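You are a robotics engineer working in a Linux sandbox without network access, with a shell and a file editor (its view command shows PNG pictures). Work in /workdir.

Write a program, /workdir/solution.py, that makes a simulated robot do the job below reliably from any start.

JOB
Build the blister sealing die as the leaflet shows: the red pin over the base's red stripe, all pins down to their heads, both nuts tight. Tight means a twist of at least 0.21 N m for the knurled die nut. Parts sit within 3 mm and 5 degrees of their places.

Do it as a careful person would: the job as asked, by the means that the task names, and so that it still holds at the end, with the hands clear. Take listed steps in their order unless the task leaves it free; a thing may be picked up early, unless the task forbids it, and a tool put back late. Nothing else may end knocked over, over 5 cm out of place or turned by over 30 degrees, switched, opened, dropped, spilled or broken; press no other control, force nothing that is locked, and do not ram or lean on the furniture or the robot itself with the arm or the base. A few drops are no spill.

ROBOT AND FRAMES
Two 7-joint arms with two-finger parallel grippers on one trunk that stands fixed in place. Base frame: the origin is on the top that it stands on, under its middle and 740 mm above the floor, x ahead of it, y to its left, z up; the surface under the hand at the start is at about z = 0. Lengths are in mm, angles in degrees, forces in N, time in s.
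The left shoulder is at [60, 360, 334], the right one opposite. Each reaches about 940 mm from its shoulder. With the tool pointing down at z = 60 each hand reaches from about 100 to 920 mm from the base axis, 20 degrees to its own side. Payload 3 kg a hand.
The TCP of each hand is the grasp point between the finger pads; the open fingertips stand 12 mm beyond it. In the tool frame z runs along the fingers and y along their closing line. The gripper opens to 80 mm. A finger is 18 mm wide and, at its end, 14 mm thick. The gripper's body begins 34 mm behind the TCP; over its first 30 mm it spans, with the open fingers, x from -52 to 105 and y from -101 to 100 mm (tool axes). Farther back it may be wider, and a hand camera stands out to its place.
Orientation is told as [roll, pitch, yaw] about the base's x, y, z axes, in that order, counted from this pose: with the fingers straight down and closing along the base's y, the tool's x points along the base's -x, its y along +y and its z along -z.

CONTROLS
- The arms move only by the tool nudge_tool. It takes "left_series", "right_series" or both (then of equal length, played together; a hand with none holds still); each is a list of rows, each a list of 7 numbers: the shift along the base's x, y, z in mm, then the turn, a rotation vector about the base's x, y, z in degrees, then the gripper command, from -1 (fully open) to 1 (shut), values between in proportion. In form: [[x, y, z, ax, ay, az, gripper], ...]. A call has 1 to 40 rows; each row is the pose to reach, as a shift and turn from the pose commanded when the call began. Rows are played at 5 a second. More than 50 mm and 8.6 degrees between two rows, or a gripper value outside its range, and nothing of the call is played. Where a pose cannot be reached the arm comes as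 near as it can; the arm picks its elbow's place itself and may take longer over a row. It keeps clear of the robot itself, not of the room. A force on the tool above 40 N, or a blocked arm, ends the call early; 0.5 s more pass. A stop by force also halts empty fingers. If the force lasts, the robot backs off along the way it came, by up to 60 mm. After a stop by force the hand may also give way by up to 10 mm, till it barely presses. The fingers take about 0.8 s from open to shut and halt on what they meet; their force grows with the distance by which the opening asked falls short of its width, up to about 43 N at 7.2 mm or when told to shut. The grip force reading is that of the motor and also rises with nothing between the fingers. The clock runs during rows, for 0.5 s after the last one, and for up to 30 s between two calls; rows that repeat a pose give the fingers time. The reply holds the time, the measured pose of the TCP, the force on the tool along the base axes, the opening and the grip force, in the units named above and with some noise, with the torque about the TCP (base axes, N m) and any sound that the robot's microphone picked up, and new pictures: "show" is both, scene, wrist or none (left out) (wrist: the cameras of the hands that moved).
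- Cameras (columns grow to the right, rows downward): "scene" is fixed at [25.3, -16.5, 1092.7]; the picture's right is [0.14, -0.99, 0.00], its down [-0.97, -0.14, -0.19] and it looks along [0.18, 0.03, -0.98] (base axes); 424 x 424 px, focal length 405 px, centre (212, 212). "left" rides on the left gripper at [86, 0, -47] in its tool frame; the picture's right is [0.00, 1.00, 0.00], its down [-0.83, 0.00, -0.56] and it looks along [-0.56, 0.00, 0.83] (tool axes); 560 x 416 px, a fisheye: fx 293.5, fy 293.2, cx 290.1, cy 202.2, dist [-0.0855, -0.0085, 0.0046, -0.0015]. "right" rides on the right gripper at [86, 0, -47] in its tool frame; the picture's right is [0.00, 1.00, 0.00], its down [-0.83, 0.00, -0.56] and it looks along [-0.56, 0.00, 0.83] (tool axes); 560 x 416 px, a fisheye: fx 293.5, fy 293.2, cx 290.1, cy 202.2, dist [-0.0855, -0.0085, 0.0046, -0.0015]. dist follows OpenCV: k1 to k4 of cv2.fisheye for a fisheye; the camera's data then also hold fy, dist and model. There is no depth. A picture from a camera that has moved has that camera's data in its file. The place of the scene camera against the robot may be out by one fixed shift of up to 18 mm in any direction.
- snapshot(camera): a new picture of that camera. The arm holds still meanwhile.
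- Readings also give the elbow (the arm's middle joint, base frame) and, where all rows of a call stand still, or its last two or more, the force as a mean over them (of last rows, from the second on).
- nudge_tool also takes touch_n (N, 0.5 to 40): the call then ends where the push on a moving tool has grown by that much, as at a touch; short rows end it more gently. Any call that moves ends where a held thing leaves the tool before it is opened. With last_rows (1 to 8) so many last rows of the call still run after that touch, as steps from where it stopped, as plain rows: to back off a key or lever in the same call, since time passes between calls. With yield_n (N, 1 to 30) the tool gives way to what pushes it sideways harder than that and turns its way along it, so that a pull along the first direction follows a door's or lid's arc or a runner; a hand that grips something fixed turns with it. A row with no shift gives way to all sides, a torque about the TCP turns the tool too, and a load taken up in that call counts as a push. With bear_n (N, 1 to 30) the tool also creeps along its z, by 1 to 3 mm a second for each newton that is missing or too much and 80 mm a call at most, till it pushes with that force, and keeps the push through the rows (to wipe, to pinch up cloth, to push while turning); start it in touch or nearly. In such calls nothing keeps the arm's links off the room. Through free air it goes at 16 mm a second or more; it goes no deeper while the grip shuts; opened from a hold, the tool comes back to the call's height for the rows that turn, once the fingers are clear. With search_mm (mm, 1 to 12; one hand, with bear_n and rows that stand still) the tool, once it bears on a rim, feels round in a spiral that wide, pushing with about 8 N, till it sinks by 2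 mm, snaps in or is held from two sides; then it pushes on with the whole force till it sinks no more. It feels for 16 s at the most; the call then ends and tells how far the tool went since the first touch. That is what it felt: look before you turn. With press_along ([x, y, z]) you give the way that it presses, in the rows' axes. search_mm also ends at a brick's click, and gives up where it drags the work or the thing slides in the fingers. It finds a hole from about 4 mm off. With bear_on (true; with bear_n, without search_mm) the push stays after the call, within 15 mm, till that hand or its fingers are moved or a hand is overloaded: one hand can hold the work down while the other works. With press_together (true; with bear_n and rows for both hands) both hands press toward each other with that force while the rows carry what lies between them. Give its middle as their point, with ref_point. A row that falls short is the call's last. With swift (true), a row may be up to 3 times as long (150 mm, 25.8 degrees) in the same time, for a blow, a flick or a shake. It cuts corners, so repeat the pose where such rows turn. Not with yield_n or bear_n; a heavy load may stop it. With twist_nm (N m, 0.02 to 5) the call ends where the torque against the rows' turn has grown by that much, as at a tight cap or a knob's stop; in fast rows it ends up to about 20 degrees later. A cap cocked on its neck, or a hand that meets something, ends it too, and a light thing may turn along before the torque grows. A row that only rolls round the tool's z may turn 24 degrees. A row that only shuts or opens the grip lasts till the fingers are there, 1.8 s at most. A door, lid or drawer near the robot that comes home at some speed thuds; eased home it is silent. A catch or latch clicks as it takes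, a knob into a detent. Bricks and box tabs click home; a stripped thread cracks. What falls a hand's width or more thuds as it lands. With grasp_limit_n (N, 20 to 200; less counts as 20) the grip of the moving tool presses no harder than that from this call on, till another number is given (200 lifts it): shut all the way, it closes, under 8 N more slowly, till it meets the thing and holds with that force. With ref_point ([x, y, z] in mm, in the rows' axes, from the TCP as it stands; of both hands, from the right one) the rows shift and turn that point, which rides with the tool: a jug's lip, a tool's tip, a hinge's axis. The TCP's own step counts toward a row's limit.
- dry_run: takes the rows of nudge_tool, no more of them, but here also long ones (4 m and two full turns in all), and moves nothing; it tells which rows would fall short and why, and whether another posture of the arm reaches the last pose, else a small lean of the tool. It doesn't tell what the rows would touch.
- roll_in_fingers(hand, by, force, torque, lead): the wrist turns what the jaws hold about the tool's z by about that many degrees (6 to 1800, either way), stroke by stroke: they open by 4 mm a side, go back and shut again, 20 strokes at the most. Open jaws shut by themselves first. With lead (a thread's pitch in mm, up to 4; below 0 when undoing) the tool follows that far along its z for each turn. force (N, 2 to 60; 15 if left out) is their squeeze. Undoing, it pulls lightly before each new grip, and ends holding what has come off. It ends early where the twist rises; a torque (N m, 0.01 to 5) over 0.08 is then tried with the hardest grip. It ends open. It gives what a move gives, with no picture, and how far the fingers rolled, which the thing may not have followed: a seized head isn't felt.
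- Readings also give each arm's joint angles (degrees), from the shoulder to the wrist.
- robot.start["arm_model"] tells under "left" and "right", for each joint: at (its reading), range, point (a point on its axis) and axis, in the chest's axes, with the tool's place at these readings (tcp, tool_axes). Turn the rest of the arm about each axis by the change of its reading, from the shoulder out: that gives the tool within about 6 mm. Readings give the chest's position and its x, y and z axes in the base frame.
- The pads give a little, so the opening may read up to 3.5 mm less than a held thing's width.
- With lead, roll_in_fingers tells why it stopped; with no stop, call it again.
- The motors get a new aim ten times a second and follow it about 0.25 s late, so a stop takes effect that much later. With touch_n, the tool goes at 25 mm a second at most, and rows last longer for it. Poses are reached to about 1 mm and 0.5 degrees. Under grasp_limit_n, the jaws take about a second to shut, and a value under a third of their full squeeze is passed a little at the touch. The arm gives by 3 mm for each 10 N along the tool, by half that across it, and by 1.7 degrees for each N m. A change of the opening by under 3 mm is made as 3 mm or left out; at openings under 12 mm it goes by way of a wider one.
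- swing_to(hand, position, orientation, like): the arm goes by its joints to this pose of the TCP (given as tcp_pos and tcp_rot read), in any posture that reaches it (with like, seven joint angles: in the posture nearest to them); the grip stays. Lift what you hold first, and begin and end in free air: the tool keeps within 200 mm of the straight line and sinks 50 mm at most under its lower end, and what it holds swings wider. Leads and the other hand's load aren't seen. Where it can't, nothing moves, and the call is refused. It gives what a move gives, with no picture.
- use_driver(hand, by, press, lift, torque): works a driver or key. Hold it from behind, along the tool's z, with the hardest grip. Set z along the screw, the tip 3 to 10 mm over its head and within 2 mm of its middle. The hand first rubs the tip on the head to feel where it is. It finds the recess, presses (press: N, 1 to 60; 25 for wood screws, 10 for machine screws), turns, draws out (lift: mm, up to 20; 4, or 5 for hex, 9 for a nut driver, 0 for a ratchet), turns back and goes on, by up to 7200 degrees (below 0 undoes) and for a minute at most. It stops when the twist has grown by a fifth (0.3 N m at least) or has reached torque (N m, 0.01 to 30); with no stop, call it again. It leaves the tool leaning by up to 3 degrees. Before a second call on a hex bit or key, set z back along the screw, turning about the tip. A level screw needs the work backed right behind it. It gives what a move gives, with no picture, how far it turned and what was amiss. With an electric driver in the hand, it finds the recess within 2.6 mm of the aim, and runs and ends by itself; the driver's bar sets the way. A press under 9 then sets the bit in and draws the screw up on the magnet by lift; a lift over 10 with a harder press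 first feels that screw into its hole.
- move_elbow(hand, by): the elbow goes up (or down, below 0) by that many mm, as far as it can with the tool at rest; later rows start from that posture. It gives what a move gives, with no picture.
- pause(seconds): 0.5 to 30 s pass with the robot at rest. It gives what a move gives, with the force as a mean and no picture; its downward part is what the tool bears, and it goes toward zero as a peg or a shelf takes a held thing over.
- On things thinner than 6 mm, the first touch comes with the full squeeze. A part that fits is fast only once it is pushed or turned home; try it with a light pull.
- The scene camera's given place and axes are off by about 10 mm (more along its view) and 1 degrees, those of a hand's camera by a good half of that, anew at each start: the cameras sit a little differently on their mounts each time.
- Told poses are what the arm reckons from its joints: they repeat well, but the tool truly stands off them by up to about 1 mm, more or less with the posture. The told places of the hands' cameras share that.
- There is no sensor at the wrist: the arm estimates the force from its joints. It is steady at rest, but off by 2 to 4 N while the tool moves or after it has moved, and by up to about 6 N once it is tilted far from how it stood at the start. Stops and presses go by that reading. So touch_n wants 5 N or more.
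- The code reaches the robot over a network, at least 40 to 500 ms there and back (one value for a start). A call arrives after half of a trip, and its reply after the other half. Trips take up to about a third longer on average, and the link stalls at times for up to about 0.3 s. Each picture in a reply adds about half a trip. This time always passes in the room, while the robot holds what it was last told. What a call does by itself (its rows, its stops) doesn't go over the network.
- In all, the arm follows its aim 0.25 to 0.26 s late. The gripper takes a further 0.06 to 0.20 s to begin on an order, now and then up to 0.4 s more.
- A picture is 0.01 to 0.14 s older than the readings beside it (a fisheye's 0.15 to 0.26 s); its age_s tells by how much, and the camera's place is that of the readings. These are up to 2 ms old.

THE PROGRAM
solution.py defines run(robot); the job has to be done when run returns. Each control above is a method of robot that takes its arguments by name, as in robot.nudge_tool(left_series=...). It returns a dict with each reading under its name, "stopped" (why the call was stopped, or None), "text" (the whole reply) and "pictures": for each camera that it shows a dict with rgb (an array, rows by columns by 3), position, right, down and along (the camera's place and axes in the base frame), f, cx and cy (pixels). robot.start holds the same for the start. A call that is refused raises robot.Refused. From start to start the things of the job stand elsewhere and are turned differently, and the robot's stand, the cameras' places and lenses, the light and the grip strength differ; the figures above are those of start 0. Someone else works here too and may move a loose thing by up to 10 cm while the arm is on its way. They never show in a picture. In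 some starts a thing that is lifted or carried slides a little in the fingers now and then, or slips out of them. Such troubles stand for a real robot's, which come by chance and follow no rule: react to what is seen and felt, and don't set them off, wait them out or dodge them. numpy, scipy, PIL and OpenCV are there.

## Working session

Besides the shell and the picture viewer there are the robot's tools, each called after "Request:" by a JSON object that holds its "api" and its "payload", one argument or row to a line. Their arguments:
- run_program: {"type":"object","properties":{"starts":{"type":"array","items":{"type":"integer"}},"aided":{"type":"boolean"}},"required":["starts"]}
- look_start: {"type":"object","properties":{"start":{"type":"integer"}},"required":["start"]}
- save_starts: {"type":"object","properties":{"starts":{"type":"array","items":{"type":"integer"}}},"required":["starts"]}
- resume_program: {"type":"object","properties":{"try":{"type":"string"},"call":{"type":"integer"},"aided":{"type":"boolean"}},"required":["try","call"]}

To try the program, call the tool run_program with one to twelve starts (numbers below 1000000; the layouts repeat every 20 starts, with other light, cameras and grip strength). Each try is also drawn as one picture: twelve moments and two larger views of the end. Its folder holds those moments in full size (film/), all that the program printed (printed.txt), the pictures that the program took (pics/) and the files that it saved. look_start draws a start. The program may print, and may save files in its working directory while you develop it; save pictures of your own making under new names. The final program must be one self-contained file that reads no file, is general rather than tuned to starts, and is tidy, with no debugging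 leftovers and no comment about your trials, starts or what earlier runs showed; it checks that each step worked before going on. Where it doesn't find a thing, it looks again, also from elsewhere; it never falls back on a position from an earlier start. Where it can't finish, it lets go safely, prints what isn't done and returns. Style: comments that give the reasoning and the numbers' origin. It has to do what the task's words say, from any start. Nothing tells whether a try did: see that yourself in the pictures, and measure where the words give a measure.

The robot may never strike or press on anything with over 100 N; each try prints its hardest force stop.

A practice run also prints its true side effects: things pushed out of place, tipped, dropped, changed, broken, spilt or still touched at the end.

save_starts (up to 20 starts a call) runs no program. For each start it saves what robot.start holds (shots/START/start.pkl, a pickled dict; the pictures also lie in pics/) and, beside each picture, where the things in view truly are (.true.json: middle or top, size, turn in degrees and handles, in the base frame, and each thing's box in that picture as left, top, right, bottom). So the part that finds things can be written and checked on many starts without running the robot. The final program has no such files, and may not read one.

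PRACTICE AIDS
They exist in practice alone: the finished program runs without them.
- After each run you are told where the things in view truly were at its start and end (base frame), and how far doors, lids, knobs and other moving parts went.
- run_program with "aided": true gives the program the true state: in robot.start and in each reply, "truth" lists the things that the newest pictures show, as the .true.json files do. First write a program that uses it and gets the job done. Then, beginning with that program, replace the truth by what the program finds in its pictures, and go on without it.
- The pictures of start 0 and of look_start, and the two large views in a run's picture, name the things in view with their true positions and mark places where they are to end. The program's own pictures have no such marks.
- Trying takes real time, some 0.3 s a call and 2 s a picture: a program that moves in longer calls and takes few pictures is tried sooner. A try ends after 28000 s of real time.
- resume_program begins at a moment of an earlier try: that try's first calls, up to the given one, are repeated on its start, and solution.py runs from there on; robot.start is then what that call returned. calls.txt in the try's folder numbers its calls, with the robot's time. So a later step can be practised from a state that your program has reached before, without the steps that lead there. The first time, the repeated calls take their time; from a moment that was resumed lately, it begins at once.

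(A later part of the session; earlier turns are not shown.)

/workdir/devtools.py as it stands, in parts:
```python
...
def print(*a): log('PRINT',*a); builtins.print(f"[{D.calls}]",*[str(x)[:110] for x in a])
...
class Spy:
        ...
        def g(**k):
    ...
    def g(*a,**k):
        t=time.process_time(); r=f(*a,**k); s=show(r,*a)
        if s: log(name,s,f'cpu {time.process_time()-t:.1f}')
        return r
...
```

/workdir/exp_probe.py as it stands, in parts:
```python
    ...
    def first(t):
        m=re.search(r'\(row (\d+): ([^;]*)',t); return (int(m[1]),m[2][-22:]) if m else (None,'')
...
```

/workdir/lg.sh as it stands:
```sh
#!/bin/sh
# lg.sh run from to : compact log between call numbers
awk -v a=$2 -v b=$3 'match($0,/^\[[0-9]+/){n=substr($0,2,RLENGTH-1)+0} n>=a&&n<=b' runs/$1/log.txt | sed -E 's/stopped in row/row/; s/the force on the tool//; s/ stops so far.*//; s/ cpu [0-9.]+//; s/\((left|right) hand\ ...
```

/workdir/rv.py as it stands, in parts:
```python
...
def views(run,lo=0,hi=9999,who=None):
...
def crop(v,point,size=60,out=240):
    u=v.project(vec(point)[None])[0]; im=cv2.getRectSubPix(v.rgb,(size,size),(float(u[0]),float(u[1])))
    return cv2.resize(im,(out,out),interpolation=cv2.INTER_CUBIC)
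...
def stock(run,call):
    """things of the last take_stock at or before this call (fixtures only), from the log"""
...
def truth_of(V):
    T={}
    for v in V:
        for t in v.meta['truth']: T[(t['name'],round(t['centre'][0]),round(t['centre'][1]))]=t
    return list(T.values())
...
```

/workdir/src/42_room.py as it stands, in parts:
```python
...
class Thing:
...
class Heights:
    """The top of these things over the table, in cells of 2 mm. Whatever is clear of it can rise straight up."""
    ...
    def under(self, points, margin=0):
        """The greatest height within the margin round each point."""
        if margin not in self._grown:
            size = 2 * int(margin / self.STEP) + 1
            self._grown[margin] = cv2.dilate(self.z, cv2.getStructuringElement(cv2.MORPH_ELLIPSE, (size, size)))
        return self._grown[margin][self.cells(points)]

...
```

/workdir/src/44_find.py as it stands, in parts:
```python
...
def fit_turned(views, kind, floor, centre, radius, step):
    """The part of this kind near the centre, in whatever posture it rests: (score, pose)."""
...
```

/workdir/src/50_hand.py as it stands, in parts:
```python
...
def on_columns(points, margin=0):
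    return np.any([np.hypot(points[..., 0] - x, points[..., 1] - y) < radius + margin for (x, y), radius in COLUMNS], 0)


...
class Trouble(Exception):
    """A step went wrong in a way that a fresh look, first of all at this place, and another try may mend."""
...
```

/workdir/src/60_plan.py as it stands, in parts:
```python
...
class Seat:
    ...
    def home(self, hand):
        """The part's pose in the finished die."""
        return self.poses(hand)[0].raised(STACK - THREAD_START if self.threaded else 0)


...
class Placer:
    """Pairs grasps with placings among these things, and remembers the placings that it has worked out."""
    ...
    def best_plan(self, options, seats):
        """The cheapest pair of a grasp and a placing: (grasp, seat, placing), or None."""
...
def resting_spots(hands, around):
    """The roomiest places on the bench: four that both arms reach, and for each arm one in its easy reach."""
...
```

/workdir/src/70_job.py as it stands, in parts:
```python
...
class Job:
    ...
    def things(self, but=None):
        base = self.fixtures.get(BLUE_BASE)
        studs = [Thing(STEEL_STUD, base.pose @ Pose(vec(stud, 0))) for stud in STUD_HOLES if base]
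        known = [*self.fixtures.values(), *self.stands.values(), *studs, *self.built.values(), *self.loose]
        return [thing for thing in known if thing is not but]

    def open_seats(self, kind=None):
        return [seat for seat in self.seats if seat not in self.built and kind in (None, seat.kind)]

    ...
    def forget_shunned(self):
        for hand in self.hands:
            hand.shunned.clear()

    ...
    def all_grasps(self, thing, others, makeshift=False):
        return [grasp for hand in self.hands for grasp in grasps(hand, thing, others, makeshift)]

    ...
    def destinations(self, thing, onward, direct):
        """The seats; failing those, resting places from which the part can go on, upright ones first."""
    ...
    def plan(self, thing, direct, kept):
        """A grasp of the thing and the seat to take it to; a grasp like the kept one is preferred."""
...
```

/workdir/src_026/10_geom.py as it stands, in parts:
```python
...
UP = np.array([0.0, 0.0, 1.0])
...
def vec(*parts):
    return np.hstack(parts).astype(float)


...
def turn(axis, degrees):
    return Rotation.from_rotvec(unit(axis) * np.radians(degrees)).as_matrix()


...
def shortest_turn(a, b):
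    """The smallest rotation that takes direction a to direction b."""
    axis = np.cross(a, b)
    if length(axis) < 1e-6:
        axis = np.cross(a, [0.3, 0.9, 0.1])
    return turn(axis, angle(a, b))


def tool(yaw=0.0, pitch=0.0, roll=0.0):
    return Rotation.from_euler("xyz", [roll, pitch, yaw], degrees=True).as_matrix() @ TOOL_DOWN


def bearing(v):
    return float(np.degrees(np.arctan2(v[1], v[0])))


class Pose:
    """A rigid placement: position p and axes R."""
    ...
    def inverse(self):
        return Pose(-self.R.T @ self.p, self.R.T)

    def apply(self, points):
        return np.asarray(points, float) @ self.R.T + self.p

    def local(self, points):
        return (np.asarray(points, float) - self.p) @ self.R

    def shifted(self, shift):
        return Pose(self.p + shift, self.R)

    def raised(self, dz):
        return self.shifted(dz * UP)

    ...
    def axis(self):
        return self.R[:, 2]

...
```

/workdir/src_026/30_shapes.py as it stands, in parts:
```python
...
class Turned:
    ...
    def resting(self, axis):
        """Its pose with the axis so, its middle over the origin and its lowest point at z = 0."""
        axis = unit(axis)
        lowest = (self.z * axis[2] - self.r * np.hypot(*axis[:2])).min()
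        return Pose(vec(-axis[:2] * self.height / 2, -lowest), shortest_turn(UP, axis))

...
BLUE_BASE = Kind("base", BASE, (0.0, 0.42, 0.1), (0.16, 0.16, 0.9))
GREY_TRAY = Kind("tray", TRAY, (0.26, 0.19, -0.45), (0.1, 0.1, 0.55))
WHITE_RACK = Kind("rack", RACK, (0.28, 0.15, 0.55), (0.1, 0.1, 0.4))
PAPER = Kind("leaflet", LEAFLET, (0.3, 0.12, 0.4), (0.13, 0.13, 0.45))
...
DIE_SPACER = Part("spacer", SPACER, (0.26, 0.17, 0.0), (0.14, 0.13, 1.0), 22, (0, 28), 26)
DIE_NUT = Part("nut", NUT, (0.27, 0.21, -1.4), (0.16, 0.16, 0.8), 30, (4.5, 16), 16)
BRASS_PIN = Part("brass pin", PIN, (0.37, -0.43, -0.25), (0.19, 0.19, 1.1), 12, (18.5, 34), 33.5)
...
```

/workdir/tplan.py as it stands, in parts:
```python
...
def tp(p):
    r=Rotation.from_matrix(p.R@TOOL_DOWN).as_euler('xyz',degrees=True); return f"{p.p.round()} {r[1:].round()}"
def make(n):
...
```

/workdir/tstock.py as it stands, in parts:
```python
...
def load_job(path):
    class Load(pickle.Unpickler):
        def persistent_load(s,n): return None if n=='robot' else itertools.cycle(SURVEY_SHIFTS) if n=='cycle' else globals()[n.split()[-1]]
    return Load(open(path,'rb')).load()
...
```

Request:
{"api": "run_program", "payload": {
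  "starts": [42,43,46,48,49,50,51,53,56,57],
  "aided": true
}}

```text
start 42: the program ran to its end; ended at 1225 s after 654 calls; force stops 0; side effects: none; picture: runs/029_start42/film.png
truly, at the start (base frame, mm): brown cavity plate middle [230.0, 305.0, 21.0], turned -90.0 degrees; orange sealing gasket middle [230.0, -365.0, 19.0], turned -90.0 degrees; brass guide pin middle [402.0, 192.0, 18.0], turned -163.0 degrees; brass guide pin middle [413.0, 264.0, 6.0], turned -85.0 degrees; brass guide pin middle [351.0, -56.0, 18.0], turned 68.0 degrees; die spacer middle [368.0, -159.0, 18.0], turned -93.0 degrees; die spacer middle [365.0, -209.0, 18.0], turned -93.0 degrees; knurled die nut middle [363.0, -259.0, 12.0], turned -93.0 degrees; knurled die nut middle [360.0, -314.0, 12.0], turned -93.0 degrees; leaflet middle [534.0, -47.0, 133.0], turned -92.0 degrees; die parts tray middle [364.0, -239.0, 6.0], turned -93.0 degrees
truly, at the end (base frame, mm): brown cavity plate middle [250.0, -29.0, 45.0], turned -90.0 degrees; orange sealing gasket middle [250.0, -29.0, 52.0], turned -90.0 degrees; brass guide pin middle [206.0, -29.0, 55.0], turned 92.0 degrees; brass guide pin middle [294.0, -69.0, 55.0], turned -177.0 degrees; brass guide pin middle [294.0, 11.0, 55.0], turned 84.0 degrees; red stop pin middle [250.0, -101.0, 55.0], turned -33.0 degrees; die spacer middle [249.0, -148.0, 26.0], turned -94.0 degrees; knurled die nut middle [250.0, -148.0, 63.0], turned 15.0 degrees; knurled die nut middle [250.0, 88.0, 63.0], turned 49.0 degrees
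[242] the brass pin sits badly in the fingers
[654] The die is built and both nuts are tight.

start 43: the program ran to its end; ended at 1990 s after 1113 calls; force stops 0; side effects: none; picture: runs/029_start43/film.png
truly, at the start (base frame, mm): brown cavity plate middle [280.0, 355.0, 21.0], turned -90.0 degrees; orange sealing gasket middle [280.0, -315.0, 19.0], turned -90.0 degrees; brass guide pin middle [194.0, 170.0, 18.0], turned 60.0 degrees; brass guide pin middle [351.0, 166.0, 18.0], turned 141.0 degrees; brass guide pin middle [559.0, 323.0, 18.0], turned 179.0 degrees; red stop pin middle [381.0, 351.0, 18.0], turned -156.0 degrees; die spacer middle [410.0, -181.0, 18.0], turned -83.0 degrees; die spacer middle [416.0, -231.0, 18.0], turned -83.0 degrees; knurled die nut middle [422.0, -281.0, 12.0], turned -83.0 degrees; knurled die nut middle [428.0, -335.0, 12.0], turned -83.0 degrees; leaflet middle [600.0, -27.0, 133.0], turned -89.0 degrees; die parts tray middle [419.0, -261.0, 6.0], turned -83.0 degrees
truly, at the end (base frame, mm): brown cavity plate middle [300.0, 21.0, 45.0], turned -90.0 degrees; orange sealing gasket middle [300.0, 21.0, 53.0], turned -90.0 degrees; brass guide pin middle [345.0, 61.0, 55.0], turned 45.0 degrees; brass guide pin middle [344.0, -19.0, 55.0], turned 128.0 degrees; brass guide pin middle [257.0, 21.0, 55.0], turned 119.0 degrees; red stop pin middle [301.0, -51.0, 55.0], turned 55.0 degrees; die spacer middle [300.0, -97.0, 26.0], turned -83.0 degrees; knurled die nut middle [300.0, -98.0, 70.0], turned 126.0 degrees; knurled die nut middle [442.0, -56.0, 8.0], turned 15.0 degrees
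[155] the cavity plate slipped out of the fingers
[460] the nut slipped out of the fingers
[532] no way was found to take a nut
[606] no way was found to take a nut
[680] no way was found to take a nut
[743] the die is taken apart as far as it can be
[812] no way was found to take a nut
[886] no way was found to take a nut
[960] no way was found to take a nut
[1035] no way was found to take a nut
[1109] no way was found to take a nut
[1113] Not done: a nut is not fitted; a nut is not tight

start 46: the program ran to its end; ended at 1219 s after 558 calls; force stops 0; side effects: none; picture: runs/029_start46/film.png
truly, at the start (base frame, mm): brown cavity plate middle [280.0, 255.0, 21.0], turned -90.0 degrees; orange sealing gasket middle [280.0, -415.0, 19.0], turned -90.0 degrees; brass guide pin middle [400.0, -50.0, 18.0], turned -110.0 degrees; brass guide pin middle [560.0, 143.0, 18.0], turned -119.0 degrees; red stop pin middle [363.0, 64.0, 18.0], turned 89.0 degrees; die spacer middle [430.0, -165.0, 18.0], turned -87.0 degrees; die spacer middle [432.0, -215.0, 18.0], turned -87.0 degrees; knurled die nut middle [434.0, -265.0, 12.0], turned -87.0 degrees; knurled die nut middle [437.0, -320.0, 12.0], turned -87.0 degrees; leaflet middle [611.0, -104.0, 133.0], turned -92.0 degrees; die parts tray middle [434.0, -245.0, 6.0], turned -87.0 degrees
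truly, at the end (base frame, mm): brown cavity plate middle [300.0, -80.0, 45.0], turned -90.0 degrees; orange sealing gasket middle [300.0, -80.0, 53.0], turned -90.0 degrees; brass guide pin middle [344.0, -120.0, 55.0], turned -127.0 degrees; brass guide pin middle [344.0, -40.0, 55.0], turned -90.0 degrees; brass guide pin middle [256.0, -79.0, 55.0], turned -179.0 degrees; red stop pin middle [300.0, -152.0, 55.0], turned 99.0 degrees; die spacer middle [300.0, -198.0, 26.0], turned -103.0 degrees; knurled die nut middle [300.0, -198.0, 63.0], turned -102.0 degrees; knurled die nut middle [300.0, 38.0, 63.0], turned 120.0 degrees
[558] The die is built and both nuts are tight.

start 48: the program ran to its end; ended at 1251 s after 683 calls; force stops 0; side effects: none; picture: runs/029_start48/film.png
truly, at the start (base frame, mm): brown cavity plate middle [230.0, 205.0, 21.0], turned -90.0 degrees; orange sealing gasket middle [230.0, -465.0, 19.0], turned -90.0 degrees; brass guide pin middle [424.0, 264.0, 18.0], turned 42.0 degrees; brass guide pin middle [499.0, 146.0, 18.0], turned 67.0 degrees; brass guide pin middle [422.0, 217.0, 18.0], turned -113.0 degrees; die spacer middle [367.0, -272.0, 18.0], turned -83.0 degrees; die spacer middle [373.0, -322.0, 18.0], turned -83.0 degrees; knurled die nut middle [380.0, -372.0, 12.0], turned -83.0 degrees; knurled die nut middle [387.0, -426.0, 12.0], turned -83.0 degrees; leaflet middle [561.0, -150.0, 133.0], turned -89.0 degrees; die parts tray middle [377.0, -352.0, 6.0], turned -83.0 degrees
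truly, at the end (base frame, mm): brown cavity plate middle [250.0, -130.0, 45.0], turned -90.0 degrees; orange sealing gasket middle [249.0, -130.0, 53.0], turned -90.0 degrees; brass guide pin middle [293.0, -90.0, 55.0], turned -3.0 degrees; brass guide pin middle [293.0, -169.0, 55.0], turned 37.0 degrees; brass guide pin middle [205.0, -130.0, 55.0], turned -173.0 degrees; red stop pin middle [249.0, -201.0, 55.0], turned 12.0 degrees; die spacer middle [250.0, -248.0, 26.0], turned -96.0 degrees; knurled die nut middle [250.0, -12.0, 63.0], turned 36.0 degrees; knurled die nut middle [250.0, -248.0, 63.0], turned -5.0 degrees
[418] the nut was not gripped
[683] The die is built and both nuts are tight.

start 49: the program ran to its end; ended at 1270 s after 610 calls; force stops 0; side effects: none; picture: runs/029_start49/film.png
truly, at the start (base frame, mm): brown cavity plate middle [280.0, 255.0, 21.0], turned -90.0 degrees; orange sealing gasket middle [280.0, -415.0, 19.0], turned -90.0 degrees; brass guide pin middle [342.0, 92.0, 18.0], turned -105.0 degrees; brass guide pin middle [460.0, -88.0, 18.0], turned -100.0 degrees; brass guide pin middle [372.0, 329.0, 18.0], turned 120.0 degrees; red stop pin middle [388.0, 27.0, 18.0], turned 7.0 degrees; die spacer middle [422.0, -187.0, 18.0], turned -95.0 degrees; die spacer middle [418.0, -237.0, 18.0], turned -95.0 degrees; knurled die nut middle [414.0, -286.0, 12.0], turned -95.0 degrees; knurled die nut middle [409.0, -341.0, 12.0], turned -95.0 degrees; leaflet middle [608.0, -107.0, 133.0], turned -91.0 degrees; die parts tray middle [415.0, -266.0, 6.0], turned -95.0 degrees
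truly, at the end (base frame, mm): brown cavity plate middle [299.0, -79.0, 45.0], turned -90.0 degrees; orange sealing gasket middle [300.0, -79.0, 53.0], turned -90.0 degrees; brass guide pin middle [344.0, -119.0, 55.0], turned -128.0 degrees; brass guide pin middle [344.0, -39.0, 55.0], turned -179.0 degrees; brass guide pin middle [255.0, -79.0, 55.0], turned 60.0 degrees; red stop pin middle [299.0, -151.0, 55.0], turned 66.0 degrees; die spacer middle [300.0, 37.0, 26.0], turned -48.0 degrees; die spacer middle [300.0, -198.0, 26.0], turned -94.0 degrees; knurled die nut middle [300.0, -198.0, 63.0], turned -77.0 degrees; knurled die nut middle [300.0, 38.0, 63.0], turned 67.0 degrees
[111] the spacer is not where it was seen
[610] The die is built and both nuts are tight.

start 50: the program ran to its end; ended at 1425 s after 720 calls; force stops 0; side effects: none; picture: runs/029_start50/film.png
truly, at the start (base frame, mm): brown cavity plate middle [230.0, 205.0, 21.0], turned -90.0 degrees; orange sealing gasket middle [230.0, -465.0, 19.0], turned -90.0 degrees; brass guide pin middle [423.0, -36.0, 18.0], turned -83.0 degrees; brass guide pin middle [356.0, -141.0, 18.0], turned 26.0 degrees; die spacer middle [380.0, -315.0, 18.0], turned -100.0 degrees; die spacer middle [371.0, -364.0, 18.0], turned -100.0 degrees; knurled die nut middle [362.0, -413.0, 12.0], turned -100.0 degrees; knurled die nut middle [352.0, -468.0, 12.0], turned -100.0 degrees; leaflet middle [544.0, -133.0, 133.0], turned -90.0 degrees; die parts tray middle [365.0, -394.0, 6.0], turned -100.0 degrees
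truly, at the end (base frame, mm): brown cavity plate middle [250.0, -129.0, 45.0], turned -90.0 degrees; orange sealing gasket middle [250.0, -129.0, 53.0], turned -90.0 degrees; brass guide pin middle [294.0, -170.0, 55.0], turned 171.0 degrees; brass guide pin middle [294.0, -89.0, 55.0], turned 23.0 degrees; brass guide pin middle [206.0, -129.0, 55.0], turned -79.0 degrees; red stop pin middle [250.0, -201.0, 55.0], turned 161.0 degrees; die spacer middle [250.0, -247.0, 26.0], turned -118.0 degrees; knurled die nut middle [250.0, -12.0, 63.0], turned 118.0 degrees; knurled die nut middle [250.0, -248.0, 63.0], turned 73.0 degrees; die parts tray middle [365.0, -394.0, 6.0], turned -100.0 degrees
[720] The die is built and both nuts are tight.

start 51: the program ran to its end; ended at 1226 s after 631 calls; force stops 0; side effects: none; picture: runs/029_start51/film.png
truly, at the start (base frame, mm): brown cavity plate middle [280.0, 205.0, 21.0], turned -90.0 degrees; orange sealing gasket middle [280.0, -465.0, 19.0], turned -90.0 degrees; brass guide pin middle [582.0, 127.0, 18.0], turned 82.0 degrees; brass guide pin middle [112.0, -57.0, 18.0], turned -46.0 degrees; brass guide pin middle [237.0, 44.0, 18.0], turned -5.0 degrees; red stop pin middle [408.0, -177.0, 18.0], turned 126.0 degrees; die spacer middle [394.0, -320.0, 18.0], turned -86.0 degrees; die spacer middle [397.0, -370.0, 18.0], turned -86.0 degrees; knurled die nut middle [400.0, -420.0, 12.0], turned -86.0 degrees; knurled die nut middle [404.0, -475.0, 12.0], turned -86.0 degrees; leaflet middle [598.0, -133.0, 133.0], turned -88.0 degrees; die parts tray middle [399.0, -400.0, 6.0], turned -86.0 degrees
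truly, at the end (base frame, mm): brown cavity plate middle [300.0, -130.0, 45.0], turned -90.0 degrees; orange sealing gasket middle [299.0, -130.0, 53.0], turned -90.0 degrees; brass guide pin middle [255.0, -130.0, 55.0], turned 37.0 degrees; brass guide pin middle [343.0, -170.0, 55.0], turned -2.0 degrees; brass guide pin middle [343.0, -90.0, 55.0], turned -16.0 degrees; red stop pin middle [299.0, -202.0, 55.0], turned 50.0 degrees; die spacer middle [300.0, -247.0, 26.0], turned -116.0 degrees; knurled die nut middle [300.0, -12.0, 63.0], turned 125.0 degrees; knurled die nut middle [300.0, -248.0, 63.0], turned -85.0 degrees; die parts tray middle [399.0, -400.0, 6.0], turned -86.0 degrees
[631] The die is built and both nuts are tight.

start 53: the program ran to its end; ended at 1163 s after 597 calls; force stops 0; side effects: none; picture: runs/029_start53/film.png
truly, at the start (base frame, mm): brown cavity plate middle [230.0, 205.0, 21.0], turned -90.0 degrees; orange sealing gasket middle [230.0, -465.0, 19.0], turned -90.0 degrees; brass guide pin middle [161.0, -44.0, 18.0], turned 82.0 degrees; brass guide pin middle [409.0, 89.0, 18.0], turned -36.0 degrees; brass guide pin middle [392.0, -206.0, 18.0], turned 141.0 degrees; red stop pin middle [314.0, 73.0, 18.0], turned -118.0 degrees; die spacer middle [363.0, -336.0, 18.0], turned -94.0 degrees; die spacer middle [359.0, -385.0, 18.0], turned -94.0 degrees; knurled die nut middle [355.0, -435.0, 12.0], turned -94.0 degrees; knurled die nut middle [351.0, -490.0, 12.0], turned -94.0 degrees; leaflet middle [530.0, -152.0, 133.0], turned -87.0 degrees; die parts tray middle [357.0, -415.0, 6.0], turned -94.0 degrees
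truly, at the end (base frame, mm): brown cavity plate middle [250.0, -130.0, 45.0], turned -90.0 degrees; orange sealing gasket middle [249.0, -130.0, 53.0], turned -90.0 degrees; brass guide pin middle [205.0, -130.0, 55.0], turned 126.0 degrees; brass guide pin middle [293.0, -170.0, 55.0], turned -67.0 degrees; brass guide pin middle [293.0, -90.0, 55.0], turned 46.0 degrees; red stop pin middle [250.0, -202.0, 55.0], turned -88.0 degrees; die spacer middle [251.0, -248.0, 26.0], turned -156.0 degrees; knurled die nut middle [250.0, -12.0, 63.0], turned 65.0 degrees; knurled die nut middle [250.0, -248.0, 63.0], turned 92.0 degrees; die parts tray middle [357.0, -415.0, 6.0], turned -94.0 degrees
[597] The die is built and both nuts are tight.

start 56: the program ran to its end; ended at 1926 s after 1088 calls; force stops 0; side effects: none; picture: runs/029_start56/film.png
truly, at the start (base frame, mm): brown cavity plate middle [280.0, 305.0, 21.0], turned -90.0 degrees; orange sealing gasket middle [280.0, -365.0, 19.0], turned -90.0 degrees; brass guide pin middle [240.0, 114.0, 18.0], turned -122.0 degrees; brass guide pin middle [393.0, -3.0, 18.0], turned -154.0 degrees; brass guide pin middle [449.0, 172.0, 18.0], turned 114.0 degrees; red stop pin middle [378.0, 361.0, 18.0], turned 19.0 degrees; die spacer middle [431.0, -206.0, 18.0], turned -100.0 degrees; die spacer middle [422.0, -255.0, 18.0], turned -100.0 degrees; knurled die nut middle [414.0, -305.0, 12.0], turned -100.0 degrees; knurled die nut middle [405.0, -359.0, 12.0], turned -100.0 degrees; leaflet middle [599.0, -30.0, 133.0], turned -90.0 degrees; die parts tray middle [417.0, -285.0, 6.0], turned -100.0 degrees
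truly, at the end (base frame, mm): brown cavity plate middle [300.0, -29.0, 45.0], turned -90.0 degrees; orange sealing gasket middle [300.0, -29.0, 53.0], turned -90.0 degrees; brass guide pin middle [256.0, -29.0, 55.0], turned -170.0 degrees; brass guide pin middle [344.0, -69.0, 55.0], turned -101.0 degrees; brass guide pin middle [344.0, 11.0, 55.0], turned 94.0 degrees; red stop pin middle [300.0, -101.0, 55.0], turned -34.0 degrees; die spacer middle [300.0, -147.0, 26.0], turned -85.0 degrees; knurled die nut middle [300.0, -148.0, 63.0], turned -88.0 degrees; knurled die nut middle [300.0, 88.0, 63.0], turned 62.0 degrees
[557] no loose brass pin is in sight
[613] the brass pin is not where it was seen
[711] the brass pin is not where it was seen
[779] the brass pin is not where it was seen
[849] the brass pin is not where it was seen
[920] the brass pin is not where it was seen
[974] the die is taken apart as far as it can be
[1088] The die is built and both nuts are tight.

start 57: the program ran to its end; ended at 1056 s after 550 calls; force stops 0; side effects: none; picture: runs/029_start57/film.png
truly, at the start (base frame, mm): brown cavity plate middle [280.0, 355.0, 21.0], turned -90.0 degrees; orange sealing gasket middle [280.0, -315.0, 19.0], turned -90.0 degrees; brass guide pin middle [235.0, 94.0, 18.0], turned 14.0 degrees; brass guide pin middle [404.0, -43.0, 18.0], turned 151.0 degrees; brass guide pin middle [363.0, 232.0, 18.0], turned -98.0 degrees; die spacer middle [410.0, -160.0, 18.0], turned -79.0 degrees; die spacer middle [419.0, -209.0, 18.0], turned -79.0 degrees; knurled die nut middle [429.0, -259.0, 12.0], turned -79.0 degrees; knurled die nut middle [439.0, -313.0, 12.0], turned -79.0 degrees; leaflet middle [606.0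, 4.0, 133.0], turned -89.0 degrees; die parts tray middle [425.0, -239.0, 6.0], turned -79.0 degrees
truly, at the end (base frame, mm): brown cavity plate middle [299.0, 20.0, 45.0], turned -90.0 degrees; orange sealing gasket middle [299.0, 21.0, 53.0], turned -90.0 degrees; brass guide pin middle [343.0, -19.0, 55.0], turned -96.0 degrees; brass guide pin middle [343.0, 60.0, 55.0], turned 122.0 degrees; brass guide pin middle [255.0, 20.0, 55.0], turned -173.0 degrees; red stop pin middle [299.0, -51.0, 55.0], turned -90.0 degrees; die spacer middle [299.0, -98.0, 26.0], turned -93.0 degrees; knurled die nut middle [300.0, -98.0, 63.0], turned 38.0 degrees; knurled die nut middle [300.0, 138.0, 63.0], turned 131.0 degrees
[550] The die is built and both nuts are tight.
```

```bash
cd /workdir && ./lg.sh 029_start43 440 610 230 | grep -v "^\[[0-9]*\] *[lr] [0-9]" | head -90
```

```text
[440] fit_seated nut n=1 0.86 off [-0.8 -1. 6.7] tilt 0.3 truth [300. -98. 70.] tilt 0 yaw 126.0 ERR [0. 0.3 1.1]
[440] STATE next_action
[443] swing l 0 [370.3 560. 420. ] [0.2 0. -0.2] F [-0.9 0.6 0.7] w 42.2 
[444] within_reach PLAN nut at [429. -335.1 4.8] tilt 0.0 yaw 0.0 -> right cost 1.1+0.1 grasp [429. -335.1 20.8] rpy [0. 0. 45.] place [301.5 139.2 79. ] rpy [0. 0. 179.7] short 0.0 
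[452] within_reach PLAN nut at [429.1 -334.8 4. ] tilt 0.0 yaw 0.0 -> right cost 0.2+0.1 grasp [429.1 -334.8 20. ] rpy [0. 0. 45.] place [301.5 139.2 79. ] rpy [0. 0. 179.7] short 0.0 
[460] PRINT the nut slipped out of the fingers
[460] STATE recover
[492] fit_seated nut n=5 0.07 off [0.3 -1.7 -1.4] tilt 0.3 truth [300. -98. 70.] tilt 0 yaw 126.0 ERR [1.8 235.4 -8.4]
[492] fit_seated brass pin n=5 0.54 off [0.8 0.2 0.3] tilt 0.2 truth [344. -19. 55.] tilt 0 yaw 128.0 ERR [1.4 0.1 0.3]
[492] fit_seated brass pin n=5 0.52 off [0.9 0.8 0.7] tilt 0.8 truth [345. 61. 55.] tilt 0 yaw 45.0 ERR [0.8 0.5 0.7]
[492] fit_seated brass pin n=5 0.64 off [0.8 0.5 0.2] tilt 0.3 truth [257. 21. 55.] tilt 0 yaw 119.0 ERR [0.6 0.9 0.2]
[492] fit_seated red pin n=5 0.77 off [0.8 0.6 0.4] tilt 0.3 truth [301. -51. 55.] tilt 0 yaw 55.0 ERR [0.3 0.8 0.4]
[507] swing r 0 [370.3 -559.9 419.8] [0. 0.2 0. ] F [0.7 0.3 -1. ] w 79.4 
[520] find_turned nut 0.71@[443 -56 6]/0
[520] take_stock 
 leaflet [508. -27.2 0. ] tilt 0.0 yaw -89.5
 tray [418.2 -259.9 12. ] tilt 0.0 yaw -83.5
 rack [409.8 270.7 30. ] tilt 0.0 yaw -90.4
 base [301. 21.2 12.7] tilt 0.0 yaw -90.3
 nut [442.6 -56.1 -2.2] tilt 0.0 yaw 0.0
 
[520] STATE next_action
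[523] swing l 0 [369.7 560. 419.8] [-0.2 0. -0.3] F [-0.2 -1. -0.3] w 80.0 
[524] within_reach PLAN nut at [442.6 -56.1 -2.2] tilt 0.0 yaw 0.0 -> right cost 0.3+0.1 grasp [442.6 -56.1 13.8] rpy [0. 0. 30.] place [301.5 139.2 79. ] rpy [0. 0. 179.7] short 0.0 
[532] PRINT no way was found to take a nut
[532] STATE recover
[566] fit_seated nut n=5 0.06 off [0.1 -1.9 -1.3] tilt 0.3 truth [300. -98. 70.] tilt 0 yaw 126.0 ERR [1.6 235.3 -8.3]
[566] fit_seated brass pin n=5 0.53 off [0.5 0.1 0.5] tilt 0.1 truth [344. -19. 55.] tilt 0 yaw 128.0 ERR [1.1 0. 0.5]
[566] fit_seated brass pin n=5 0.52 off [1. 0.6 0.5] tilt 1.1 truth [345. 61. 55.] tilt 0 yaw 45.0 ERR [0.8 0.4 0.5]
[566] fit_seated brass pin n=5 0.67 off [0.5 0.4 0.2] tilt 0.2 truth [257. 21. 55.] tilt 0 yaw 119.0 ERR [0.3 0.7 0.2]
[566] fit_seated red pin n=5 0.73 off [0.8 0.4 0.5] tilt 0.3 truth [301. -51. 55.] tilt 0 yaw 55.0 ERR [0.2 0.6 0.5]
[582] swing r 0 [369.7 -560.1 420.2] [-0.2 -0.1 -0.1] F [0.4 -0.5 -1.8] w 79.4 
[594] find_turned nut 0.77@[443 -56 6]/0
[594] take_stock 
 leaflet [507.7 -26.2 0. ] tilt 0.0 yaw -89.5
 tray [419.6 -259.3 12. ] tilt 0.0 yaw -83.1
 rack [410.4 270.4 30. ] tilt 0.0 yaw -90.2
 base [301. 21.2 12.7] tilt 0.0 yaw -90.3
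 nut [442.6 -56.2 -2.4] tilt 0.0 yaw 0.0
 
[594] STATE next_action
[597] swing l 0 [370.5 560.2 420.1] [0. 0. 0.] F [-0.1 -0.3 -0.3] w 80.0 
[598] within_reach PLAN nut at [442.6 -56.2 -2.4] tilt 0.0 yaw 0.0 -> right cost 0.3+0.1 grasp [442.6 -56.2 13.6] rpy [0. 0. 30.] place [301.5 139.2 79. ] rpy [0. 0. 179.7] short 0.0 
[606] PRINT no way was found to take a nut
[606] STATE recover
```

View /workdir/runs/029_start43/film.png

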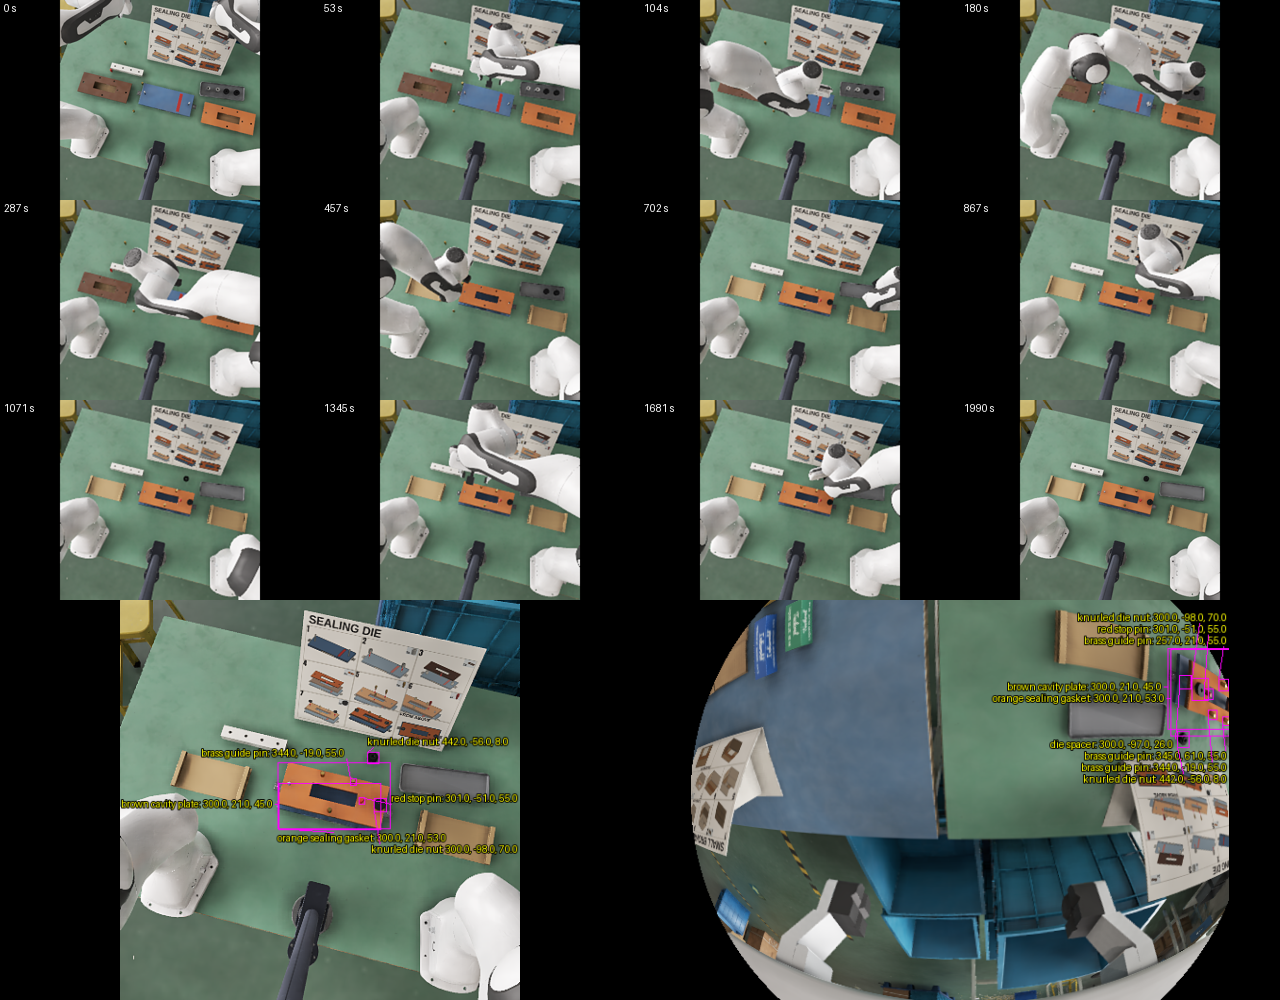

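```bash
cd /workdir && cat tst.py; cat sv.py; ls runs/029_start43/*.pkl | tr '\n' ' '; cat > t11.py <<'E'
from rv import *
V=views('029_start43',524,533)
print([ (t['name'],t['centre'],t['tilt'],t['yaw']) for t in truth_of(V) if 'nut' in t['name']])
T=stock('029_start43',530)
floor=Heights(T)
c=vec(442.6,-56.1,6)
for v in V: print(v.meta['call'],v.tool.p)
s,p=fit_turned(V,DIE_NUT,floor,c,24,1.5); print(s,p.p,p.axis)
Image.fromarray(np.hstack([crop(v,c,90,360) for v in V])).save('v/a.png')
E
timeout 200 python t11.py
```

```text
# tst.py run call [x y z az tilt]: plan the next part from a saved state
from tstock import *
from tplan import tp
for arg in sys.argv[1:]:
    run,n,*o=arg.split(); j=load_job(f'runs/{run}/state_next_action_{n}.pkl')
    def wr(t,*plan): j.last=plan; return True
    j.within_reach=wr; k=j.open_seats()[0].kind; j.forget_shunned()
    if o:
        x,y,z,az,tilt=map(float,o); ax=turn(UP,az)@turn([0,1,0],tilt)@UP; th=Thing(k,Pose(vec(x,y,z)-ax*k.shape.height/2,shortest_turn(UP,ax))) if k.shape is not PLATE else Thing(k,Pose(vec(x,y,z),turn(UP,az)))
        j.loose=[t for t in j.loose if t.kind is not k]+[th]
    else: th=next(t for t in j.loose if t.kind is k)
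    t0=time.time()
    try: j.plan(th,True,None); g,s,p=j.last; print(arg,k.name,g.hand.side,f"{g.cost:.1f}+{p.cost:.1f} span {g.span} {tp(g.pose)} -> {tp(p.part@g.held.inverse())} {'' if s.on_base else 'REST'} {time.time()-t0:.1f}s")
    except Trouble as e: print(arg,e)
# sv.py run lo hi x y z [size]: crops of views round a point
from rv import *
import sys
run,lo,hi=sys.argv[1],int(sys.argv[2]),int(sys.argv[3]); p=vec([float(x) for x in sys.argv[4:7]]); size=int(sys.argv[7]) if len(sys.argv)>7 else 100
V=[v for v in views(run,lo,hi) if v.sees(v.project(p[None]))[0]]
V=sorted(V,key=lambda v:-vantage(v,p))[:8]
ims=[]
for v in V:
    im=crop(v,p,size,300); cv2.putText(im,str(v.meta['call']),(4,14),0,0.5,(255,255,0),1); ims.append(im)
while len(ims)%4: ims.append(np.zeros_like(ims[0]))
Image.fromarray(np.vstack([np.hstack(ims[i:i+4]) for i in range(0,len(ims),4)])).save('v/a.png')
for t in truth_of(V):
    if length(vec(t['centre'])-p)<80: print(t['name'],t['centre'],t.get('tilt'),t['yaw'],t['size'])
runs/029_start43/state_next_action_1023.pkl runs/029_start43/state_next_action_104.pkl runs/029_start43/state_next_action_1097.pkl runs/029_start43/state_next_action_134.pkl runs/029_start43/state_next_action_218.pkl runs/029_start43/state_next_action_252.pkl runs/029_start43/state_next_action_285.pkl runs/029_start43/state_next_action_314.pkl runs/029_start43/state_next_action_347.pkl runs/029_start43/state_next_action_379.pkl runs/029_start43/state_next_action_409.pkl runs/029_start43/state_next_action_440.pkl runs/029_start43/state_next_action_520.pkl runs/029_start43/state_next_action_594.pkl runs/029_start43/state_next_action_668.pkl runs/029_start43/state_next_action_743.pkl runs/029_start43/state_next_action_76.pkl runs/029_start43/state_next_action_804.pkl runs/029_start43/state_next_action_874.pkl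 runs/029_start43/state_next_action_948.pkl runs/029_start43/state_recover_1035.pkl runs/029_start43/state_recover_155.pkl runs/029_start43/state_recover_460.pkl runs/029_start43/state_recover_532.pkl runs/029_start43/state_recover_606.pkl runs/029_start43/state_recover_680.pkl runs/029_start43/state_recover_743.pkl runs/029_start43/state_recover_812.pkl runs/029_start43/state_recover_886.pkl runs/029_start43/state_recover_960.pkl runs/029_start43/views.pkl [('knurled die nut', [300.0, -98.0, 70.0], 0, 126.0), ('knurled die nut', [442.0, -56.0, 8.0], 180, 15.0)]
528 [441.7 -56.1 129.4]
532 [442.  -56.5  58.8]
0.637115011208607 [442.89 -56.09  15.5 ] [-0. -0. -1.]
```

View /workdir/v/a.png

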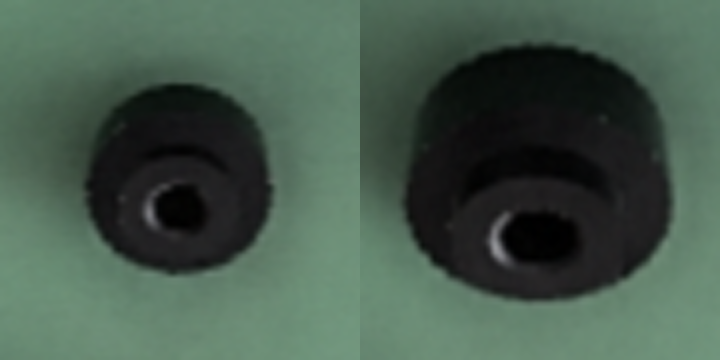

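```bash
cd /workdir && cat tstock.py | head -30; cat > t12.py <<'E'
from tstock import *
from tplan import tp
j=load_job('runs/029_start43/state_next_action_520.pkl'); j.forget_shunned()
th=j.loose[0]; th.pose=Pose(vec(442.9,-56.1,15.5),shortest_turn(UP,-UP))
others=j.things(but=th)
G=j.all_grasps(th,others,True)
print(len(G),sorted({round(180-g.pose.tilt) for g in G}))
for targets in j.destinations(th,j.open_seats(th.kind),True):
    print(len(targets),[(s.local[0].p.round(),s.local[0].axis.round(1),round(s.cost,1)) for s in targets[:3]])
    p=Placer(others).best_plan(G,targets)
    print('  plan',p and (tp(p[0].pose),p[0].cost,p[2].cost))
print([s.round() for s in resting_spots(j.hands,Heights(others))])
E
timeout 300 python t12.py
```

```text
# tstock.py part nparts [filter]: replay take_stock of recorded recoveries
from rv import *
import sys,builtins
NAMED={n:v for n,v in globals().items() if isinstance(v,(Kind,Slab,Turned))}
Thing.score=1.0
def load_job(path):
    class Load(pickle.Unpickler):
        def persistent_load(s,n): return None if n=='robot' else itertools.cycle(SURVEY_SHIFTS) if n=='cycle' else globals()[n.split()[-1]]
    return Load(open(path,'rb')).load()
def states(run,name): return sorted(int(p.split('_')[-1][:-4]) for p in glob.glob(f'/workdir/runs/{run}/state_{name}_*.pkl'))
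def kind_of(t):
    n=t['name']
    return BRASS_PIN if 'brass' in n else RED_PIN if 'red stop' in n else DIE_NUT if 'nut' in n else DIE_SPACER if 'spacer' in n else GASKET if 'gasket' in n else CAVITY_PLATE if 'cavity' in n else None
def cases(pattern):
    for d in sorted(glob.glob('/workdir/runs/'+pattern)):
        run=os.path.basename(d); nxt=states(run,'next_action'); txt=open(d+'/log.txt').read()
        for n in states(run,'recover'):
            m=[k for k in nxt if k>n]
            if m and re.search(rf'\[{n} \d+s\] PRINT the [a-z ]+ slipped',txt): yield run,n,m[0]
if __name__=='__main__':
  part,parts=int(sys.argv[1]),int(sys.argv[2]); _ft=find_turned; FOUND={}
  def find_turned(plan,kind,*a):
    r=_ft(plan,kind,*a); FOUND[kind]=[(t.score,t) for t in r]; return r
  import dev; dev.find_turned=find_turned
  for i,(run,n,m) in enumerate(cases(sys.argv[3] if len(sys.argv)>3 else '0[12][0-9]_start*')):
    if i%parts!=part: continue
    job=load_job(f'runs/{run}/state_recover_{n}.pkl'); after=load_job(f'runs/{run}/state_next_action_{m}.pkl')
    job.built={job.seats[after.seats.index(s)]:t for s,t in after.built.items()}
    job.fixtures[PAPER]=load_job(f"runs/{run}/state_next_action_{states(run,'next_action')[0]}.pkl").fixtures[PAPER]; leaf=job.fixtures[PAPER].pose
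    V=views(run,n,m); t0=time.process_time(); FOUND.clear(); job.take_stock(V); cpu=time.process_time()-t0
112 [0, 10, 20, 30]
1 [(array([-118.,    0.,   51.]), array([0., 0., 1.]), 0.0)]
  plan None
6 [(array([432., -66.,   0.]), array([0., 0., 1.]), np.float64(0.2)), (array([432.,  26.,   0.]), array([0., 0., 1.]), np.float64(0.4)), (array([ 578., -450.,    0.]), array([0., 0., 1.]), np.float64(0.5))]
  plan None
0 []
  plan None
0 []
  plan None
[array([432., -66.,   0.]), array([432.,  26.,   0.]), array([436., 116.,   0.]), array([176., -60.,   0.]), array([548., 466.,   0.]), array([ 578., -450.,    0.])]
```

```bash
cd /workdir && cat tmc.py; echo; echo -----; cat tplan.py
```

```text
# tmc.py kind n seed: fallen parts at random places; how many have no plan
from tplan import *
k={'b':BRASS_PIN,'s':DIE_SPACER,'n':DIE_NUT}[sys.argv[1]]; rng=np.random.default_rng(int(sys.argv[3])); fails=0; rest=0; N=int(sys.argv[2]); t00=time.process_time()
for it in range(N):
    n=int(rng.integers(20)); j=make(n); B=j.fixtures[BLUE_BASE].pose
    j.fixtures[WHITE_RACK]=Thing(WHITE_RACK,Pose([B.p[0]+110,120,30],turn(UP,-90))) if False else Thing(WHITE_RACK,Pose([B.p[0]+110,120 if B.p[1]<-50 else 270,30],turn(UP,-90)))
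    upto={'s':0,'b':4+int(rng.integers(3)),'n':8}[sys.argv[1]]
    for s in j.seats[:upto]:
        th=next((t for t in j.loose if t.kind is s.kind),None)
        if th: j.loose.remove(th)
        j.built[s]=Thing(s.kind,s.home(j.hands[0]))
    old=next((t for t in j.loose if t.kind is k),None)
    if old: j.loose.remove(old)
    H=Heights(j.things())
    while True:
        src=old.pose.p if old else vec(400,0,0); p=vec((src+rng.random()*(B.p-src))[:2]+rng.normal(0,45,2),0)
        ax=turn(UP,rng.uniform(0,360))[:,0] if k is not DIE_NUT or rng.random()<0.3 else UP*rng.choice([-1,1])
        pose=k.shape.resting(ax).shifted(p); z=H.under(pose.apply(k.shape.bulk))
        if np.ptp(z)<1 and z[0]<60 and not on_columns(pose.apply(k.shape.bulk),5).any(): break
    th=Thing(k,pose.raised(z[0])); j.loose.append(th)
    if len(sys.argv)>4:
        if it not in map(int,sys.argv[4:]): continue
        G=j.all_grasps(th,j.things(but=th),True); print(it,'grasps',len(G),[f"{g.hand.side[0]} {g.cost:.1f} {tp(g.pose)}" for g in sorted(G,key=lambda g:g.cost)[:3]])
        if G: print('   rests',[len(r) for r in j.destinations(th,j.open_seats(k),False)])
    try: j.plan(th,True,None); rest+=not j.last[1].on_base
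    except Trouble as e:
        fails+=1; print('FAIL it',it,'layout',n,'at',th.middle.round(),'az',round(bearing(ax)),'tilt',round(th.pose.tilt),'rel die',(th.middle-B.p).round()[:2],'leaf',j.fixtures[PAPER].pose.local(th.middle).round()[:2],'tray',j.fixtures[GREY_TRAY].pose.local(th.middle).round()[:2],flush=True)
print(k.name,'fails',fails,'rest',rest,'of',N,f'{(time.process_time()-t00)/N:.1f}s each')

-----
# offline planner test on all layouts, with a fake robot that only says yes to dry runs
from dev import *
import json
class Fake:
    class Refused(Exception): pass
    def __init__(s,st): s.start=st
def layout(n):
    T={}
    for f in glob.glob(f'/workdir/shots/{n}/**/*.true.json',recursive=True):
        d=json.load(open(f)); d=d if isinstance(d,list) else d.get('things',d)
        for t in d: T[(t['name'],round(t['centre'][0]),round(t['centre'][1]))]=t
    return list(T.values())
def tp(p):
    r=Rotation.from_matrix(p.R@TOOL_DOWN).as_euler('xyz',degrees=True); return f"{p.p.round()} {r[1:].round()}"
def make(n):
    j=Job(Fake(pickle.load(open(f'/workdir/shots/{n}/start.pkl','rb')))); T=layout(n); 
    
    def wr(t,*plan): j.last=plan; return True
    j.within_reach=wr
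    for t in T:
        c=vec(t['centre']); nm=t['name']; R=turn(UP,t['yaw'])
        if 'cavity' in nm:
            B=Pose([c[0]+20,c[1]-335,12],turn(UP,-90)); j.fixtures[BLUE_BASE]=Thing(BLUE_BASE,B)
            for h in j.hands: h.base=B
        if 'cavity' in nm or 'gasket' in nm:
            j.loose.append(Thing(CAVITY_PLATE if 'cav' in nm else GASKET,Pose(vec(c[:2],t['foot_top_z'][1]),R))); j.stands[nm]=Thing(WOODEN_STAND,Pose(vec(c[:2],16),R))
        elif 'leaflet' in nm: j.fixtures[PAPER]=Thing(PAPER,Pose(vec(c[:2],0),R)@Pose([0,-100,0]))
        elif 'tray' in nm: j.fixtures[GREY_TRAY]=Thing(GREY_TRAY,Pose(vec(c[:2],12),R))
        else:
            k=BRASS_PIN if 'brass' in nm else RED_PIN if 'red' in nm else DIE_NUT if 'nut' in nm else DIE_SPACER
            ax=turn([1,0,0] if t['tilt']>60 else [0,-1,0],t['tilt'])@UP
            j.loose.append(Thing(k,k.shape.resting(ax).shifted(vec(c[:2],4 if k in(DIE_NUT,DIE_SPACER) else 0))))
    die=j.fixtures[BLUE_BASE].pose
    j.loose.sort(key=lambda thing: (thing.pose.tilt < 20, length(np.maximum(np.abs(die.local(thing.middle)[:2]) - BASE.half, 0))))
    return j
def simulate(j,verbose=True):
    n=0
    while j.open_seats() and n<20:
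        n+=1; seats=j.open_seats(j.open_seats()[0].kind); th=next((t for t in j.loose if t.kind is seats[0].kind),None)
        if th is None: j.built[seats[0]]=Thing(seats[0].kind,seats[0].home(j.hands[0])); continue
        t0=time.time(); hem=seats[0].kind is CAVITY_PLATE and j.hemmed_in()
        if hem: th=hem[0]; seats=j.open_seats(th.kind); print('   hemmed',th.pose.p)
        try: j.plan(th,not hem,None); g,s,p=j.last
        except Trouble as e: print('   FAIL',e,th.pose.p); j.loose.remove(th); continue
        j.active=g.hand
        if verbose or g.cost+p.cost>1.5 or not s.on_base: print(f"   {th.kind.name[:6]:6} {g.hand.side[0]} {g.cost:.1f}+{p.cost:.1f} {tp(g.pose)} -> {tp(p.part@g.held.inverse())} short {p.short:.0f} {'' if s.on_base else 'REST'} {time.time()-t0:.1f}s")
        th.pose=p.part
        if s.on_base: j.loose.remove(th); j.built[s]=th
if __name__=='__main__':
    for n in map(int,sys.argv[2:]): print(n); simulate(make(n),sys.argv[1]=='v')
```

```bash
cd /workdir && grep -h "^      rack" runs/02[679]_*/log.txt | awk '{print $2,$3}' | tr -d '[' | awk '{printf "%d %d\n", ($1+5)/10, ($2+5)/10}' | sort | uniq -c; cat > tchain.py <<'E'
# tchain.py kind posture n seed [its]: fallen parts at random places; follow the plans until the part is seated
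from tplan import *
k={'b':BRASS_PIN,'s':DIE_SPACER,'n':DIE_NUT}[sys.argv[1]]; post=sys.argv[2]; N=int(sys.argv[3]); rng=np.random.default_rng(int(sys.argv[4])); fails=0; steps=[]; t00=time.process_time()
for it in range(N):
    n=int(rng.integers(20)); j=make(n); B=j.fixtures[BLUE_BASE].pose
    j.fixtures[WHITE_RACK]=Thing(WHITE_RACK,Pose([B.p[0]+110,B.p[1]+250,30],turn(UP,-90)))
    upto={'s':int(rng.integers(2)),'b':4+int(rng.integers(3)),'n':8+int(rng.integers(2))}[sys.argv[1]]
    for s in j.seats[:upto]:
        th=next((t for t in j.loose if t.kind is s.kind),None)
        if th: j.loose.remove(th)
        j.built[s]=Thing(s.kind,s.home(j.hands[0]))
    old=next((t for t in j.loose if t.kind is k),None)
    if old: j.loose.remove(old)
    H=Heights(j.things()); goal=j.open_seats(k)[0].home(j.hands[0]).p
    while True:
        src=old.pose.p if old else vec(400,0,0); p=vec((src+rng.random()*(goal-src))[:2]+rng.normal(0,50,2),0)
        ax={'l':turn(UP,rng.uniform(0,360))[:,0],'u':UP,'d':-UP}[post]
        pose=k.shape.resting(ax).shifted(p); z=H.under(pose.apply(k.shape.bulk))
        if np.ptp(z)<1 and z[0]<60 and not on_columns(pose.apply(k.shape.bulk),5).any(): break
    th=Thing(k,pose.raised(z[0])); j.loose.append(th); first=th.middle; way=[]
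    if len(sys.argv)>5 and it not in map(int,sys.argv[5:]): continue
    try:
        for step in range(6):
            j.plan(th,True,None); g,s,p=j.last; j.active=g.hand
            way.append(f"{g.hand.side[0]} {g.cost:.1f}+{p.cost:.1f} {tp(g.pose)}->{tp(p.part@g.held.inverse())}")
            if s.on_base: break
            th.pose=s.local[0]
        else: raise Trouble('loop')
        steps.append(step+1)
        if len(sys.argv)>5: print(it,*way,sep='\n   ')
    except Trouble as e:
        fails+=1; print('FAIL it',it,'lay',n,'step',len(way),str(e)[-12:],'at',first.round(),'az',round(bearing(ax)),'rel die',(first-B.p).round()[:2],'leaf',j.fixtures[PAPER].pose.local(first).round()[:2],'tray',j.fixtures[GREY_TRAY].pose.local(first).round()[:2],flush=True)
print(k.name,post,'fails',fails,'steps',np.bincount(steps),'of',N,f'{(time.process_time()-t00)/N:.1f}s each')
E
ulimit -v 3000000; export OMP_NUM_THREADS=1; (timeout 500 python tchain.py n d 24 1 > v/c1.txt 2>&1 &  timeout 500 python tchain.py n l 40 2 > v/c2.txt 2>&1; wait); cat v/c1.txt v/c2.txt
```

```text
     25 36 12
      4 36 17
     10 36 22
      9 41 12
     46 41 17
     13 41 22
     47 41 27
FAIL it 4 lay 17 step 0 is hemmed in at [ 456. -325.   12.] az -180 rel die [ 156. -345.] leaf [327. -55.] tray [91. 14.]
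FAIL it 9 lay 19 step 0 take the nut at [388.  31.   8.] az -180 rel die [ 88. 111.] leaf [ -5. -62.] tray [-374.   14.]
FAIL it 11 lay 9 step 0 is hemmed in at [ 423. -172.   12.] az -180 rel die [123. -92.] leaf [ 68. -84.] tray [-94.   0.]
FAIL it 30 lay 0 step 0 is hemmed in at [306.  11.  27.] az 175 rel die [ 6. -9.] leaf [  14. -203.] tray [-273. -169.]
```

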